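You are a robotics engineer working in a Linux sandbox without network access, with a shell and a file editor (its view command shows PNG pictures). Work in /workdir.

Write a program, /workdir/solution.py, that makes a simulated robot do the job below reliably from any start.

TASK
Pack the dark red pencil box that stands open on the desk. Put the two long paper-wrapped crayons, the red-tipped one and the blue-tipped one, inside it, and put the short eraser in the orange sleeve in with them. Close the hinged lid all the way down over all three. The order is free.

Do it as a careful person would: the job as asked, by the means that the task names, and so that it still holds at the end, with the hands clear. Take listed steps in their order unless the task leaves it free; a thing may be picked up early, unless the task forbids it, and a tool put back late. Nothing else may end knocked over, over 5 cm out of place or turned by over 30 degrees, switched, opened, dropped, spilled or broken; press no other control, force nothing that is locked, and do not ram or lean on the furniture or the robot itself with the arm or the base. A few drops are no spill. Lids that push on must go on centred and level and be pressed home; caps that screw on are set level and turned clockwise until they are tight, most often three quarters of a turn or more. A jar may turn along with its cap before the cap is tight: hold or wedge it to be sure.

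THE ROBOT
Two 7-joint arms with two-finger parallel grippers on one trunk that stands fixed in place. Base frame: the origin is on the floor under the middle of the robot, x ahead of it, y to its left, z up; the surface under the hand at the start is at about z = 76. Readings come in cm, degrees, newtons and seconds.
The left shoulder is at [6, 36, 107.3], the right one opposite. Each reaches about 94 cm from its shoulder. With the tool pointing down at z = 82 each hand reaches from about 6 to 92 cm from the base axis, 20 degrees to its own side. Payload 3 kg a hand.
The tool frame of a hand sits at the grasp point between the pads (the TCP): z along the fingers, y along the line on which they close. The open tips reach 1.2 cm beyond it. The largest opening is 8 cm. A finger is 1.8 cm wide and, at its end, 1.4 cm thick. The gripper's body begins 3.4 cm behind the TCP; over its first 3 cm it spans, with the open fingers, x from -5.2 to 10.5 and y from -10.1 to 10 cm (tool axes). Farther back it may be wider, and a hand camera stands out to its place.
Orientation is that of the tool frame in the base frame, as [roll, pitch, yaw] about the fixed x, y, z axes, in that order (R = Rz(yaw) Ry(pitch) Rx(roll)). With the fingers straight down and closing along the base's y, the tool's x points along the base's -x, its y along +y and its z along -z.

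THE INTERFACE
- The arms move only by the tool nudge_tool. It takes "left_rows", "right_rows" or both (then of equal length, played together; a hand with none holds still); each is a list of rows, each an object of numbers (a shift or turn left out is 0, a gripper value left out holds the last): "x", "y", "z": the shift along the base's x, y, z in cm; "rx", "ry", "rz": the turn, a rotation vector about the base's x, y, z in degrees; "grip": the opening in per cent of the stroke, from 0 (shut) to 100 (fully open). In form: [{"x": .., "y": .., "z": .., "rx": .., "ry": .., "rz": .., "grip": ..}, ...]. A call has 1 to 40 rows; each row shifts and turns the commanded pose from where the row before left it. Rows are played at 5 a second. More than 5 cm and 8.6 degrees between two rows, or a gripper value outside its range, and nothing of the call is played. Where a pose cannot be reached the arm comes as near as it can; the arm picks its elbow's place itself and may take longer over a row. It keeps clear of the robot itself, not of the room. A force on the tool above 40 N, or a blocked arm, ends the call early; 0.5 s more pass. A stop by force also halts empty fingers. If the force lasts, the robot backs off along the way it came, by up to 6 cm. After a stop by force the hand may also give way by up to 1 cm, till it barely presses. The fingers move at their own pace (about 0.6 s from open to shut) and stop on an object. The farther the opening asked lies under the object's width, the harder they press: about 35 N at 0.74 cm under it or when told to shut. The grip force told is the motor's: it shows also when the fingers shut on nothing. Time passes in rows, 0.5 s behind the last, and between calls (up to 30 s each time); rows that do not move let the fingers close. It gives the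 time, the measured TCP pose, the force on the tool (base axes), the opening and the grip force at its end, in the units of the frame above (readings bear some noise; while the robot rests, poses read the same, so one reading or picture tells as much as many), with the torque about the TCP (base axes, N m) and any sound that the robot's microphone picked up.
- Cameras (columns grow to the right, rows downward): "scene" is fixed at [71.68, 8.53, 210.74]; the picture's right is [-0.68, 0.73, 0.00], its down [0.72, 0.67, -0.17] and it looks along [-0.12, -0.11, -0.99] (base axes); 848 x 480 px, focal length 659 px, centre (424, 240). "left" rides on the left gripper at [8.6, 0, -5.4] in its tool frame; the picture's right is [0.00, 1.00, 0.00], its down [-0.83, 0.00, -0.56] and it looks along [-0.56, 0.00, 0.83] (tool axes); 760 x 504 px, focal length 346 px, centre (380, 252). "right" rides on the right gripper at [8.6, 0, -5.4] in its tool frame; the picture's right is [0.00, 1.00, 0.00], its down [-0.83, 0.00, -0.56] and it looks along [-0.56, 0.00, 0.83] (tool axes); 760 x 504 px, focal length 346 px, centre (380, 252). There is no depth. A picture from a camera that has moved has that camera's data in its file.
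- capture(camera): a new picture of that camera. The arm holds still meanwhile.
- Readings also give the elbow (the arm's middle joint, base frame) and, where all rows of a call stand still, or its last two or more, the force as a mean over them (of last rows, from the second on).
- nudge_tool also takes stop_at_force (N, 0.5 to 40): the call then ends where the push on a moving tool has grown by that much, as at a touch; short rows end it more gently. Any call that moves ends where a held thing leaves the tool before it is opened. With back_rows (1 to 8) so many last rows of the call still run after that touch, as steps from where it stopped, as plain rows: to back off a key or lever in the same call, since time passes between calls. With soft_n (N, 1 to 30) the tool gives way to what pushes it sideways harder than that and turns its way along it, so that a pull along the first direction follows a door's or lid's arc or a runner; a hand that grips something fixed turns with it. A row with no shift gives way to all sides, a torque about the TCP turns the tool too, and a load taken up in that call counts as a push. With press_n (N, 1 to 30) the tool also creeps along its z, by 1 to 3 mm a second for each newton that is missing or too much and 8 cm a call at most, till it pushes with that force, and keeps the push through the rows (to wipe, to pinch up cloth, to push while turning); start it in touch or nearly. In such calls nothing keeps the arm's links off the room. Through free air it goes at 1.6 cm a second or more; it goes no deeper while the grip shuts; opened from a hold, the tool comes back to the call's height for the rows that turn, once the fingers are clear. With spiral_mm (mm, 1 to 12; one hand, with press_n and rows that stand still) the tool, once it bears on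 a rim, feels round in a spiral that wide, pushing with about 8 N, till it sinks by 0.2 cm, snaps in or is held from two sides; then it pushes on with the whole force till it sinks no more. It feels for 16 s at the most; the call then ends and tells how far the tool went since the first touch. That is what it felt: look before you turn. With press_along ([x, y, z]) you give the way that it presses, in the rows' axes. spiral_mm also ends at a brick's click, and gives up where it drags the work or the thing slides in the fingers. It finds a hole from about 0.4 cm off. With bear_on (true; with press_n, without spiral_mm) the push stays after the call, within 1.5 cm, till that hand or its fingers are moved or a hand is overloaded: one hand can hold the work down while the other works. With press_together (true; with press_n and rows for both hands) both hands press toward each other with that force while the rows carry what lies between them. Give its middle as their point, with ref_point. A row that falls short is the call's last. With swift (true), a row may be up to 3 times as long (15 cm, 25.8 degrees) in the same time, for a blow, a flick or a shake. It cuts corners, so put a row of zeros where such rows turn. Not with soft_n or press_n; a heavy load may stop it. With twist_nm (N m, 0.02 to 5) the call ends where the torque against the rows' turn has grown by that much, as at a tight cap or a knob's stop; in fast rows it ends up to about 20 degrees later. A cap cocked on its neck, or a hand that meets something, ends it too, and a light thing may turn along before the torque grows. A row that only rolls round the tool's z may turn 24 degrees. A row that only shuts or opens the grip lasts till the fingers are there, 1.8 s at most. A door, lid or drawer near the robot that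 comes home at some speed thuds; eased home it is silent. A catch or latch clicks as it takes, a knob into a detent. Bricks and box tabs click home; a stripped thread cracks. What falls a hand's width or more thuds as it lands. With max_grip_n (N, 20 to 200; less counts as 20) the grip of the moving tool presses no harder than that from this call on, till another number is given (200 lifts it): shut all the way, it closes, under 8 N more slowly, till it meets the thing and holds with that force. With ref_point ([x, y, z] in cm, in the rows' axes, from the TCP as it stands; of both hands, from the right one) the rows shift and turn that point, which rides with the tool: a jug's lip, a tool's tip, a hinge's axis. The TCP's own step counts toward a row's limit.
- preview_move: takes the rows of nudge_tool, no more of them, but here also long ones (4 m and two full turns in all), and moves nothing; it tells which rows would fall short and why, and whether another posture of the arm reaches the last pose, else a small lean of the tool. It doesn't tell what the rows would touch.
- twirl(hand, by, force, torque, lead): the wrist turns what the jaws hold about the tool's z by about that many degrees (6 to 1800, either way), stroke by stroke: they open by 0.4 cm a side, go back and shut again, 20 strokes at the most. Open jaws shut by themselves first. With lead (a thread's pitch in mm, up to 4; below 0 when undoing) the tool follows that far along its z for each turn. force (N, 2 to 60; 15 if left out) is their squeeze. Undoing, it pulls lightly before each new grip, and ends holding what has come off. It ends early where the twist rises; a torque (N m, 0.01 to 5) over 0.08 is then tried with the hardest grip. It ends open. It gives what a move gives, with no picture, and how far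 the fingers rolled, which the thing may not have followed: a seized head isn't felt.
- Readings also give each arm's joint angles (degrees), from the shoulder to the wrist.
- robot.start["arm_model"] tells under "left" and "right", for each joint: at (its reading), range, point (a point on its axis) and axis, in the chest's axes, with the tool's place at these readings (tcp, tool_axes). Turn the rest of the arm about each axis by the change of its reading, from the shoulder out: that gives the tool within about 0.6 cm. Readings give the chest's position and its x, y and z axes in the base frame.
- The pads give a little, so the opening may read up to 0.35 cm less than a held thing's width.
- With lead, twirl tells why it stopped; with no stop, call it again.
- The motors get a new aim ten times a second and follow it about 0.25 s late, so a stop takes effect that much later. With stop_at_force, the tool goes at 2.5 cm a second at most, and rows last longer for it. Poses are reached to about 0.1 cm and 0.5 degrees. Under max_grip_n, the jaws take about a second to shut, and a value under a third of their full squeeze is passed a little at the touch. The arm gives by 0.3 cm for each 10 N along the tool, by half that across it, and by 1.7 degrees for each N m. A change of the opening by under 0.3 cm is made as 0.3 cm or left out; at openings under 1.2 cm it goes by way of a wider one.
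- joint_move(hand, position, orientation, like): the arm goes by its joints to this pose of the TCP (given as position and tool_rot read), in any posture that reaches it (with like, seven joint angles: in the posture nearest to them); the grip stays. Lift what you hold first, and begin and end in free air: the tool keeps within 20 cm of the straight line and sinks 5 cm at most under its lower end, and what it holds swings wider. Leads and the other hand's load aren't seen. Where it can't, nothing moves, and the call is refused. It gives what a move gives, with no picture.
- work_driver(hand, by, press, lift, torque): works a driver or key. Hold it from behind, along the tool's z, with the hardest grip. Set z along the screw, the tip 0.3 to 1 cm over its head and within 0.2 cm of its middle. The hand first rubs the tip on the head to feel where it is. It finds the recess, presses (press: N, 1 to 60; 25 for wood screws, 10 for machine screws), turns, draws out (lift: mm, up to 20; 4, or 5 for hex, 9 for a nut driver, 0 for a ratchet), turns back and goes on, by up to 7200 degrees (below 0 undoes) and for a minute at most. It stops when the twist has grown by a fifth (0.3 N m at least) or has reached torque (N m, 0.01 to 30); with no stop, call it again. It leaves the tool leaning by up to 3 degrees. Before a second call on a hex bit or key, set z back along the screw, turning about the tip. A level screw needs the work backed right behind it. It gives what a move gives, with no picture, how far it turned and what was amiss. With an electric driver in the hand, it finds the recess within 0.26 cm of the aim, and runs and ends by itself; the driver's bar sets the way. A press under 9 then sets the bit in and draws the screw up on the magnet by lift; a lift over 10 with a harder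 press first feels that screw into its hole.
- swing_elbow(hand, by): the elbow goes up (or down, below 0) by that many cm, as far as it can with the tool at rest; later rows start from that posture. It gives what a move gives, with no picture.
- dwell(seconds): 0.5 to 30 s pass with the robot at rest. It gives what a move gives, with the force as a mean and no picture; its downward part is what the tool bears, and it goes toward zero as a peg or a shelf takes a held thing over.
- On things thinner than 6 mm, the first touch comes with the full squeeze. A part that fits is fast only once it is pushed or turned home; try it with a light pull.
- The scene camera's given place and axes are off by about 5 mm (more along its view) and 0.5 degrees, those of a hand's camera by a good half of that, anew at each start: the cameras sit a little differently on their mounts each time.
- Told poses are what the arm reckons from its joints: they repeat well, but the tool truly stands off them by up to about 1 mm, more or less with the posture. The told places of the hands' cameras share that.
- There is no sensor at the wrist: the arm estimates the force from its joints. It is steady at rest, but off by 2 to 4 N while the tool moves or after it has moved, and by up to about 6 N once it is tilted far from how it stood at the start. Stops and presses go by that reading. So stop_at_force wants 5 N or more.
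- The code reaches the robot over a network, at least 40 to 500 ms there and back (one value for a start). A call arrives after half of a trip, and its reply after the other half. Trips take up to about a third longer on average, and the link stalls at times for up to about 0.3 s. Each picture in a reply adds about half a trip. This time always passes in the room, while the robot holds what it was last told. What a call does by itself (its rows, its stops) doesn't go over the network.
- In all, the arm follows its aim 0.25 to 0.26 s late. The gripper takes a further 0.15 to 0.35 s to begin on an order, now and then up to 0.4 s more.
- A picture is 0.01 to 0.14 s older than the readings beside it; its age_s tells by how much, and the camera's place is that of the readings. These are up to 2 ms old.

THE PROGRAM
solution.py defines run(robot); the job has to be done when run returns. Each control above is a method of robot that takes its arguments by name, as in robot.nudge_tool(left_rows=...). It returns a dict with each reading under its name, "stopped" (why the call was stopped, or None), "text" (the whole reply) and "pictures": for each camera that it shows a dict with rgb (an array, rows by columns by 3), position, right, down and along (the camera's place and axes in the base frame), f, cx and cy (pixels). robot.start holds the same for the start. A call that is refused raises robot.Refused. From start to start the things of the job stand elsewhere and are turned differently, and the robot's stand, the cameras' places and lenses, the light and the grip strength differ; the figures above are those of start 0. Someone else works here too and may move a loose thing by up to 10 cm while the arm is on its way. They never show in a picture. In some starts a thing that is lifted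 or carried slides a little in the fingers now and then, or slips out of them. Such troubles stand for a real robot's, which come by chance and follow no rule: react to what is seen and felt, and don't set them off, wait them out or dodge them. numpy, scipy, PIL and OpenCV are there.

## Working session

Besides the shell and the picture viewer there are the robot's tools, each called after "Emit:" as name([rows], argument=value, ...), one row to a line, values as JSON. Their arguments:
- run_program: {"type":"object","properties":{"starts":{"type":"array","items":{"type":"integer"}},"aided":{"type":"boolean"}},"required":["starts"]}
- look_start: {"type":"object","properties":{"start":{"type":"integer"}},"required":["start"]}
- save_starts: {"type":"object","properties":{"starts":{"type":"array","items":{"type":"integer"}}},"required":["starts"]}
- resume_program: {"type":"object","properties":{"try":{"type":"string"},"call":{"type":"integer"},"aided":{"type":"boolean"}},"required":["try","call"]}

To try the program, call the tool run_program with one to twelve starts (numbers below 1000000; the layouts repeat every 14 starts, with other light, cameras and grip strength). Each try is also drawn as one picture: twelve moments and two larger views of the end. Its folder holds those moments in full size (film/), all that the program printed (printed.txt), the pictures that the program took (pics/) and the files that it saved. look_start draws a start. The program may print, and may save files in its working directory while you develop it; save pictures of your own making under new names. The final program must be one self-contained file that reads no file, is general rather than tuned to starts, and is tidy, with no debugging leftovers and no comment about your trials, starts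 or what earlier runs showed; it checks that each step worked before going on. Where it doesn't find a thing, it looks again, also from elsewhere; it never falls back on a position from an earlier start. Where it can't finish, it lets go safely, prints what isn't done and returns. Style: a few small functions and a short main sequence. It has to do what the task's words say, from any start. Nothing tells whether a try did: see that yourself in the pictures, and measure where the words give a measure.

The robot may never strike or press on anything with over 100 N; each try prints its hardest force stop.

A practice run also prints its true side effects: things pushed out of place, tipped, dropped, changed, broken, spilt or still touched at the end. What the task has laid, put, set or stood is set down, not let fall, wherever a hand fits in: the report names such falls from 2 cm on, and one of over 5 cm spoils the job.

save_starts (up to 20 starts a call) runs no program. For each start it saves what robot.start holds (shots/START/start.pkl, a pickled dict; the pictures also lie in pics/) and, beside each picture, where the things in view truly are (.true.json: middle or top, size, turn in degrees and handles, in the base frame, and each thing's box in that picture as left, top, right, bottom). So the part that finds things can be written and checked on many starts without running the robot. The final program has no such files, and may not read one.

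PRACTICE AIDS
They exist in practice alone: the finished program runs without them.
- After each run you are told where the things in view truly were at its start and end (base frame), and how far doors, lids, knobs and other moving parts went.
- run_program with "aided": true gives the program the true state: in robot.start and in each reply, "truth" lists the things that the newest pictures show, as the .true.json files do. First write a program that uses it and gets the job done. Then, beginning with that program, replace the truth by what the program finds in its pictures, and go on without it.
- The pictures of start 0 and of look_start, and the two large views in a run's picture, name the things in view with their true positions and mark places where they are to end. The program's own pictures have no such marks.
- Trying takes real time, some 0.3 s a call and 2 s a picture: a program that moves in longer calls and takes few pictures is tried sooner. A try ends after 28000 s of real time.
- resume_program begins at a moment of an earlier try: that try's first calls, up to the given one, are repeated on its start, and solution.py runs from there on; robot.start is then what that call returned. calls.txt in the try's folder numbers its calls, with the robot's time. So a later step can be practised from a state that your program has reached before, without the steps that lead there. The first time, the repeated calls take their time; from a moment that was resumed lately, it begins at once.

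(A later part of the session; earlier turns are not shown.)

Emit:
run_program(starts=[123456,148,151,143,8675])

```text
start 123456: the program ran to its end; ended at 346 s after 179 calls; force stops 0; side effects: none; picture: runs/025_start123456/film.png
truly, at the start (base frame, cm): crayon middle [49.8, 33.3, 76.4], turned -73.0 degrees; pencil box middle [60.4, 0.4, 77.7], turned -105.0 degrees; crayon middle [49.9, 5.6, 76.4], turned -87.0 degrees; eraser middle [62.6, -36.9, 76.6], turned -138.0 degrees; pencil box lid middle [67.9, -1.6, 84.7], turned to 100.0 degrees (shut 0.0, open 100.0); hole press lever middle [76.6, -41.0, 89.5], turned to -0.0 degrees (shut 0.0, open 30.0); chipboard scrap middle [74.0, -20.1, 76.1], turned -65.0 degrees; ink pad middle [79.0, 33.0, 76.8], turned -90.0 degrees; chipboard scrap middle [80.1, 23.9, 76.1], turned -105.0 degrees; chipboard scrap middle [73.2, -32.9, 76.1], turned -20.0 degrees
truly, at the end (base frame, cm): pencil box middle [60.5, 0.4, 77.7], turned -105.0 degrees; pencil box lid middle [60.5, 0.4, 80.6], turned to -0.0 degrees (shut 0.0, open 100.0); hole press lever middle [76.6, -41.0, 89.5], turned to -0.0 degrees (shut 0.0, open 30.0); hole press pin middle [81.5, -41.0, 83.0], slid to -0.0 (shut 0.0, open 2.2); rubber stamp middle [75.0, 44.0, 77.4], turned -90.0 degrees; wooden plaque middle [76.5, 56.0, 76.6], turned -87.0 degrees; embosser bed middle [82.5, -62.8, 79.8], slid to 0.0 (shut 0.0, open 12.0); rubber stamp middle [80.5, 44.0, 77.4], turned -85.0 degrees; embosser roller middle [82.5, -69.0, 82.0], turned to -0.0 degrees (shut 0.0, open 360.0); hole press middle [80.3, -41.0, 81.0], turned -90.0 degrees; sanding block middle [76.0, 70.0, 77.5], turned 0.0 degrees;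 chipboard scrap middle [73.2, -32.9, 76.1], turned -20.0 degrees; ink pad middle [79.0, 33.0, 76.8], turned -90.0 degrees; embossing press middle [82.5, -69.0, 81.1], turned -90.0 degrees; paint dauber middle [88.5, 56.0, 80.1], turned -90.0 degrees; left desk drawer middle [63.1, 55.0, 65.3], slid to 0.0 (shut 0.0, open 32.0)
truly, parts that move: pencil box lid turns from 0 (shut) to 100 (open) degrees: 100 at the start, -0 to 100 on the way, -0 at the end; hole press lever turns from 0 (shut) to 30 (open) degrees: -0 at the start, -0 to -0 on the way, -0 at the end; hole press pin slides from 0 (shut) to 22 (open) mm: -0 at the start, -0 to -0 on the way, -0 at the end; embosser crank turns from 0 (shut) to 720 (open) degrees: 0 at the start, 0 to 0 on the way, 0 at the end; roller yoke slides from 0 (shut) to 3 (open) mm: -0 at the start, -0 to -0 on the way, -0 at the end; embosser bed slides from 0 (shut) to 120 (open) mm: 0 at the start, 0 to 0 on the way, 0 at the end; embosser roller turns from 0 (shut) to 360 (open) degrees: -0 at the start, -0 to -0 on the way, -0 at the end; middle desk drawer slides from 0 (shut) to 320 (open) mm: 0 at the start, 0 to 0 on the way, 0 at the end
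Done: both crayons and the eraser are in the box, and its lid is shut.

start 148: the program ran to its end; ended at 373 s after 179 calls; force stops 0; side effects: none; picture: runs/025_start148/film.png
truly, at the start (base frame, cm): crayon middle [54.4, 44.6, 76.4], turned 56.0 degrees; pencil box middle [59.6, 6.8, 77.7], turned 179.0 degrees; crayon middle [49.1, 23.8, 76.4], turned 117.0 degrees; eraser middle [64.2, -33.4, 76.6], turned -143.0 degrees; pencil box lid middle [59.4, -1.0, 84.7], turned to 100.0 degrees (shut 0.0, open 100.0); hole press lever middle [76.6, -36.0, 89.5], turned to -0.0 degrees (shut 0.0, open 30.0); chipboard scrap middle [74.0, -15.1, 76.1], turned -65.0 degrees; chipboard scrap middle [73.2, -27.9, 76.1], turned -20.0 degrees; self-adhesive rose middle [82.0, -23.0, 76.6], turned -16.0 degrees; hole press pin middle [81.5, -36.0, 83.0], slid to -0.0 (shut 0.0, open 2.2); self-adhesive rose middle [84.0, -18.5, 76.6], turned -53.0 degrees; waxed backing card middle [83.0, -20.7, 76.0], turned -98.0 degrees; rubber stamp middle [75.0, 49.0, 77.4], turned -90.0 degrees; ink pad middle [79.0, 38.0, 76.8], turned -90.0 degrees; hole press middle [80.3, -36.0, 81.0], turned -90.0 degrees; rubber stamp middle [80.5, 49.0, 77.4], turned -85.0 degrees
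truly, at the end (base frame, cm): pencil box middle [59.7, 6.7, 77.7], turned 179.0 degrees; pencil box lid middle [59.7, 6.7, 80.6], turned to -0.0 degrees (shut 0.0, open 100.0); embosser crank middle [74.3, -64.0, 87.2], turned to 0.0 degrees (shut 0.0, open 720.0); hole press lever middle [76.6, -36.0, 89.5], turned to -0.0 degrees (shut 0.0, open 30.0); rubber stamp middle [75.0, 49.0, 77.4], turned -90.0 degrees; embosser roller middle [82.5, -64.0, 82.0], turned to -0.0 degrees (shut 0.0, open 360.0); hole press pin middle [81.5, -36.0, 83.0], slid to -0.0 (shut 0.0, open 2.2); embosser bed middle [82.5, -57.8, 79.8], slid to 0.0 (shut 0.0, open 12.0); wooden plaque middle [76.5, 61.0, 76.6], turned -87.0 degrees; rubber stamp middle [80.5, 49.0, 77.4], turned -85.0 degrees; ink pad middle [79.0, 38.0, 76.8], turned -90.0 degrees; embossing press middle [82.5, -64.0, 81.1], turned -90.0 degrees; hole press middle [80.3, -36.0, 81.0], turned -90.0 degrees; sanding block middle [76.0, 75.0, 77.5], turned 0.0 degrees; paint dauber middle [88.5, 61.0, 80.1], turned -90.0 degrees; chipboard scrap middle [73.2, -27.9, 76.1], turned -20.0 degrees
truly, parts that move: pencil box lid turns from 0 (shut) to 100 (open) degrees: 100 at the start, -0 to 100 on the way, -0 at the end; hole press lever turns from 0 (shut) to 30 (open) degrees: -0 at the start, -0 to -0 on the way, -0 at the end; hole press pin slides from 0 (shut) to 22 (open) mm: -0 at the start, -0 to -0 on the way, -0 at the end; embosser crank turns from 0 (shut) to 720 (open) degrees: 0 at the start, 0 to 0 on the way, 0 at the end; embosser bed slides from 0 (shut) to 120 (open) mm: 0 at the start, 0 to 0 on the way, 0 at the end; embosser roller turns from 0 (shut) to 360 (open) degrees: -0 at the start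, -0 to -0 on the way, -0 at the end; left desk drawer slides from 0 (shut) to 320 (open) mm: 0 at the start, 0 to 0 on the way, 0 at the end; middle desk drawer slides from 0 (shut) to 320 (open) mm: 0 at the start, 0 to 0 on the way, 0 at the end
Done: both crayons and the eraser are in the box, and its lid is shut.

start 151: the program ran to its end; ended at 379 s after 191 calls; force stops 0; side effects: none; picture: runs/025_start151/film.png
truly, at the start (base frame, cm): crayon middle [72.4, 32.3, 76.4], turned 100.0 degrees; pencil box middle [59.9, -3.6, 77.7], turned 11.0 degrees; crayon middle [52.0, 30.1, 76.4], turned 67.0 degrees; eraser middle [69.3, -42.6, 76.6], turned 127.0 degrees; pencil box lid middle [58.5, 4.1, 84.7], turned to 100.0 degrees (shut 0.0, open 100.0); hole press lever middle [81.6, -41.0, 89.5], turned to -0.0 degrees (shut 0.0, open 30.0)
truly, at the end (base frame, cm): pencil box middle [60.1, -3.6, 77.7], turned 10.0 degrees; pencil box lid middle [60.1, -3.6, 80.6], turned to -0.0 degrees (shut 0.0, open 100.0); hole press lever middle [81.6, -41.0, 89.5], turned to -0.0 degrees (shut 0.0, open 30.0); rubber stamp middle [80.0, 44.0, 77.4], turned -90.0 degrees; hole press pin middle [86.5, -41.0, 83.0], slid to -0.0 (shut 0.0, open 2.2); wooden plaque middle [81.5, 56.0, 76.6], turned -87.0 degrees; rubber stamp middle [85.5, 44.0, 77.4], turned -85.0 degrees; embosser bed middle [87.5, -62.8, 79.8], slid to 0.0 (shut 0.0, open 12.0); sanding block middle [81.0, 70.0, 77.5], turned 0.0 degrees; hole press middle [85.3, -41.0, 81.0], turned -90.0 degrees; embosser roller middle [87.5, -69.0, 82.0], turned to -0.0 degrees (shut 0.0, open 360.0); chipboard scrap middle [78.2, -32.9, 76.1], turned -20.0 degrees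; ink pad middle [84.0, 33.0, 76.8], turned -90.0 degrees
truly, parts that move: pencil box lid turns from 0 (shut) to 100 (open) degrees: 100 at the start, -0 to 100 on the way, -0 at the end; hole press lever turns from 0 (shut) to 30 (open) degrees: -0 at the start, -0 to -0 on the way, -0 at the end; embosser crank turns from 0 (shut) to 720 (open) degrees: 0 at the start, 0 to 0 on the way, 0 at the end; hole press pin slides from 0 (shut) to 22 (open) mm: -0 at the start, -0 to -0 on the way, -0 at the end; embosser bed slides from 0 (shut) to 120 (open) mm: 0 at the start, 0 to 0 on the way, 0 at the end; embosser roller turns from 0 (shut) to 360 (open) degrees: -0 at the start, -0 to -0 on the way, -0 at the end; middle desk drawer slides from 0 (shut) to 320 (open) mm: 0 at the start, 0 to 0 on the way, 0 at the end; left desk drawer slides from 0 (shut) to 320 (open) mm: 0 at the start, 0 to 0 on the way, 0 at the end
Done: both crayons and the eraser are in the box, and its lid is shut.

start 143: the program ran to its end; ended at 467 s after 200 calls; force stops 0; side effects: none; picture: runs/025_start143/film.png
truly, at the start (base frame, cm): crayon middle [65.7, 36.7, 76.4], turned -118.0 degrees; pencil box middle [54.3, 1.2, 77.7], turned 165.0 degrees; crayon middle [64.8, 25.1, 76.4], turned -47.0 degrees; eraser middle [57.3, -11.8, 76.6], turned -81.0 degrees; pencil box lid middle [52.2, -6.3, 84.7], turned to 100.0 degrees (shut 0.0, open 100.0); hole press lever middle [76.6, -41.0, 89.5], turned to -0.0 degrees (shut 0.0, open 30.0); chipboard scrap middle [74.0, -20.1, 76.1], turned -65.0 degrees; chipboard scrap middle [73.2, -32.9, 76.1], turned -20.0 degrees; self-adhesive rose middle [84.0, -23.5, 76.6], turned -53.0 degrees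; self-adhesive rose middle [82.0, -28.0, 76.6], turned -16.0 degrees; hole press pin middle [81.5, -41.0, 83.0], slid to -0.0 (shut 0.0, open 2.2); waxed backing card middle [83.0, -25.7, 76.0], turned -98.0 degrees; ink pad middle [79.0, 33.0, 76.8], turned -90.0 degrees; rubber stamp middle [75.0, 44.0, 77.4], turned -90.0 degrees; sequin pot lid middle [89.3, -4.8, 77.8], turned -90.0 degrees
truly, at the end (base frame, cm): pencil box middle [54.3, 1.1, 77.7], turned 164.0 degrees; pencil box lid middle [54.3, 1.1, 80.6], turned to -0.0 degrees (shut 0.0, open 100.0); hole press lever middle [76.6, -41.0, 89.5], turned to -0.0 degrees (shut 0.0, open 30.0); embosser crank middle [74.3, -69.0, 87.2], turned to 0.0 degrees (shut 0.0, open 720.0); hole press pin middle [81.5, -41.0, 83.0], slid to -0.0 (shut 0.0, open 2.2); rubber stamp middle [75.0, 44.0, 77.4], turned -90.0 degrees; wooden plaque middle [76.5, 56.0, 76.6], turned -87.0 degrees; embosser bed middle [82.5, -62.8, 79.8], slid to 0.0 (shut 0.0, open 12.0); rubber stamp middle [80.5, 44.0, 77.4], turned -85.0 degrees; embosser roller middle [82.5, -69.0, 82.0], turned to -0.0 degrees (shut 0.0, open 360.0); hole press middle [80.3, -41.0, 81.0], turned -90.0 degrees; sanding block middle [76.0, 70.0, 77.5], turned 0.0 degrees; chipboard scrap middle [73.2, -32.9, 76.1], turned -20.0 degrees; ink pad middle [79.0, 33.0, 76.8], turned -90.0 degrees; embossing press middle [82.5, -69.0, 81.1], turned -90.0 degrees; paint dauber middle [88.5, 56.0, 80.1], turned -90.0 degrees
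truly, parts that move: pencil box lid turns from 0 (shut) to 100 (open) degrees: 100 at the start, -0 to 100 on the way, -0 at the end; hole press lever turns from 0 (shut) to 30 (open) degrees: -0 at the start, -0 to -0 on the way, -0 at the end; hole press pin slides from 0 (shut) to 22 (open) mm: -0 at the start, -0 to -0 on the way, -0 at the end; embosser bed slides from 0 (shut) to 120 (open) mm: 0 at the start, 0 to 0 on the way, 0 at the end; embosser roller turns from 0 (shut) to 360 (open) degrees: -0 at the start, -0 to -0 on the way, -0 at the end; embosser crank turns from 0 (shut) to 720 (open) degrees: 0 at the start, 0 to 0 on the way, 0 at the end; middle desk drawer slides from 0 (shut) to 320 (open) mm: 0 at the start, 0 to 0 on the way, 0 at the end; left desk drawer slides from 0 (shut) to 320 (open) mm: 0 at the start, 0 to 0 on the way, 0 at the end
Setback: the red crayon is no longer where it was
Done: both crayons and the eraser are in the box, and its lid is shut.

start 8675: the program ran to its end; ended at 499 s after 229 calls; force stops 0; side effects: none; picture: runs/025_start8675/film.png
truly, at the start (base frame, cm): crayon middle [56.4, 2.2, 76.4], turned 18.0 degrees; pencil box middle [61.4, -15.4, 77.7], turned 168.0 degrees; crayon middle [57.2, 18.5, 76.4], turned -165.0 degrees; eraser middle [59.4, -39.0, 76.6], turned -71.0 degrees; pencil box lid middle [59.8, -23.0, 84.7], turned to 100.0 degrees (shut 0.0, open 100.0); hole press lever middle [81.6, -46.0, 89.5], turned to -0.0 degrees (shut 0.0, open 30.0)
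truly, at the end (base frame, cm): pencil box middle [61.5, -15.4, 77.7], turned 170.0 degrees; pencil box lid middle [61.5, -15.4, 80.6], turned to -0.0 degrees (shut 0.0, open 100.0); hole press lever middle [81.6, -46.0, 89.5], turned to -0.0 degrees (shut 0.0, open 30.0); embosser crank middle [79.3, -74.0, 87.2], turned to 0.0 degrees (shut 0.0, open 720.0); hole press pin middle [86.5, -46.0, 83.0], slid to -0.0 (shut 0.0, open 2.2); wooden plaque middle [81.5, 51.0, 76.6], turned -87.0 degrees; rubber stamp middle [80.0, 39.0, 77.4], turned -90.0 degrees; sanding block middle [81.0, 65.0, 77.5], turned 0.0 degrees; chipboard scrap middle [78.2, -38.0, 76.1], turned -20.0 degrees; hole press middle [85.2, -46.0, 81.0], turned -90.0 degrees; rubber stamp middle [85.5, 39.0, 77.4], turned -85.0 degrees; embosser bed middle [87.5, -67.8, 79.8], slid to 0.0 (shut 0.0, open 12.0)
truly, parts that move: pencil box lid turns from 0 (shut) to 100 (open) degrees: 100 at the start, -0 to 100 on the way, -0 at the end; hole press lever turns from 0 (shut) to 30 (open) degrees: -0 at the start, -0 to -0 on the way, -0 at the end; hole press pin slides from 0 (shut) to 22 (open) mm: -0 at the start, -0 to -0 on the way, -0 at the end; embosser crank turns from 0 (shut) to 720 (open) degrees: 0 at the start, 0 to 0 on the way, 0 at the end; embosser bed slides from 0 (shut) to 120 (open) mm: 0 at the start, 0 to 0 on the way, 0 at the end; middle desk drawer slides from 0 (shut) to 320 (open) mm: 0 at the start, 0 to 0 on the way, 0 at the end; embosser roller turns from 0 (shut) to 360 (open) degrees: -0 at the start, -0 to -0 on the way, -0 at the end; left desk drawer slides from 0 (shut) to 320 (open) mm: 0 at the start, 0 to 0 on the way, 0 at the end
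Setback: the blue crayon is no longer where it was
Setback: the right hand did not get where it was sent (stopped in row 7 (right hand): the held thing left the tool; the commanded pose is now the measured one)
Done: both crayons and the eraser are in the box, and its lid is shut.
```

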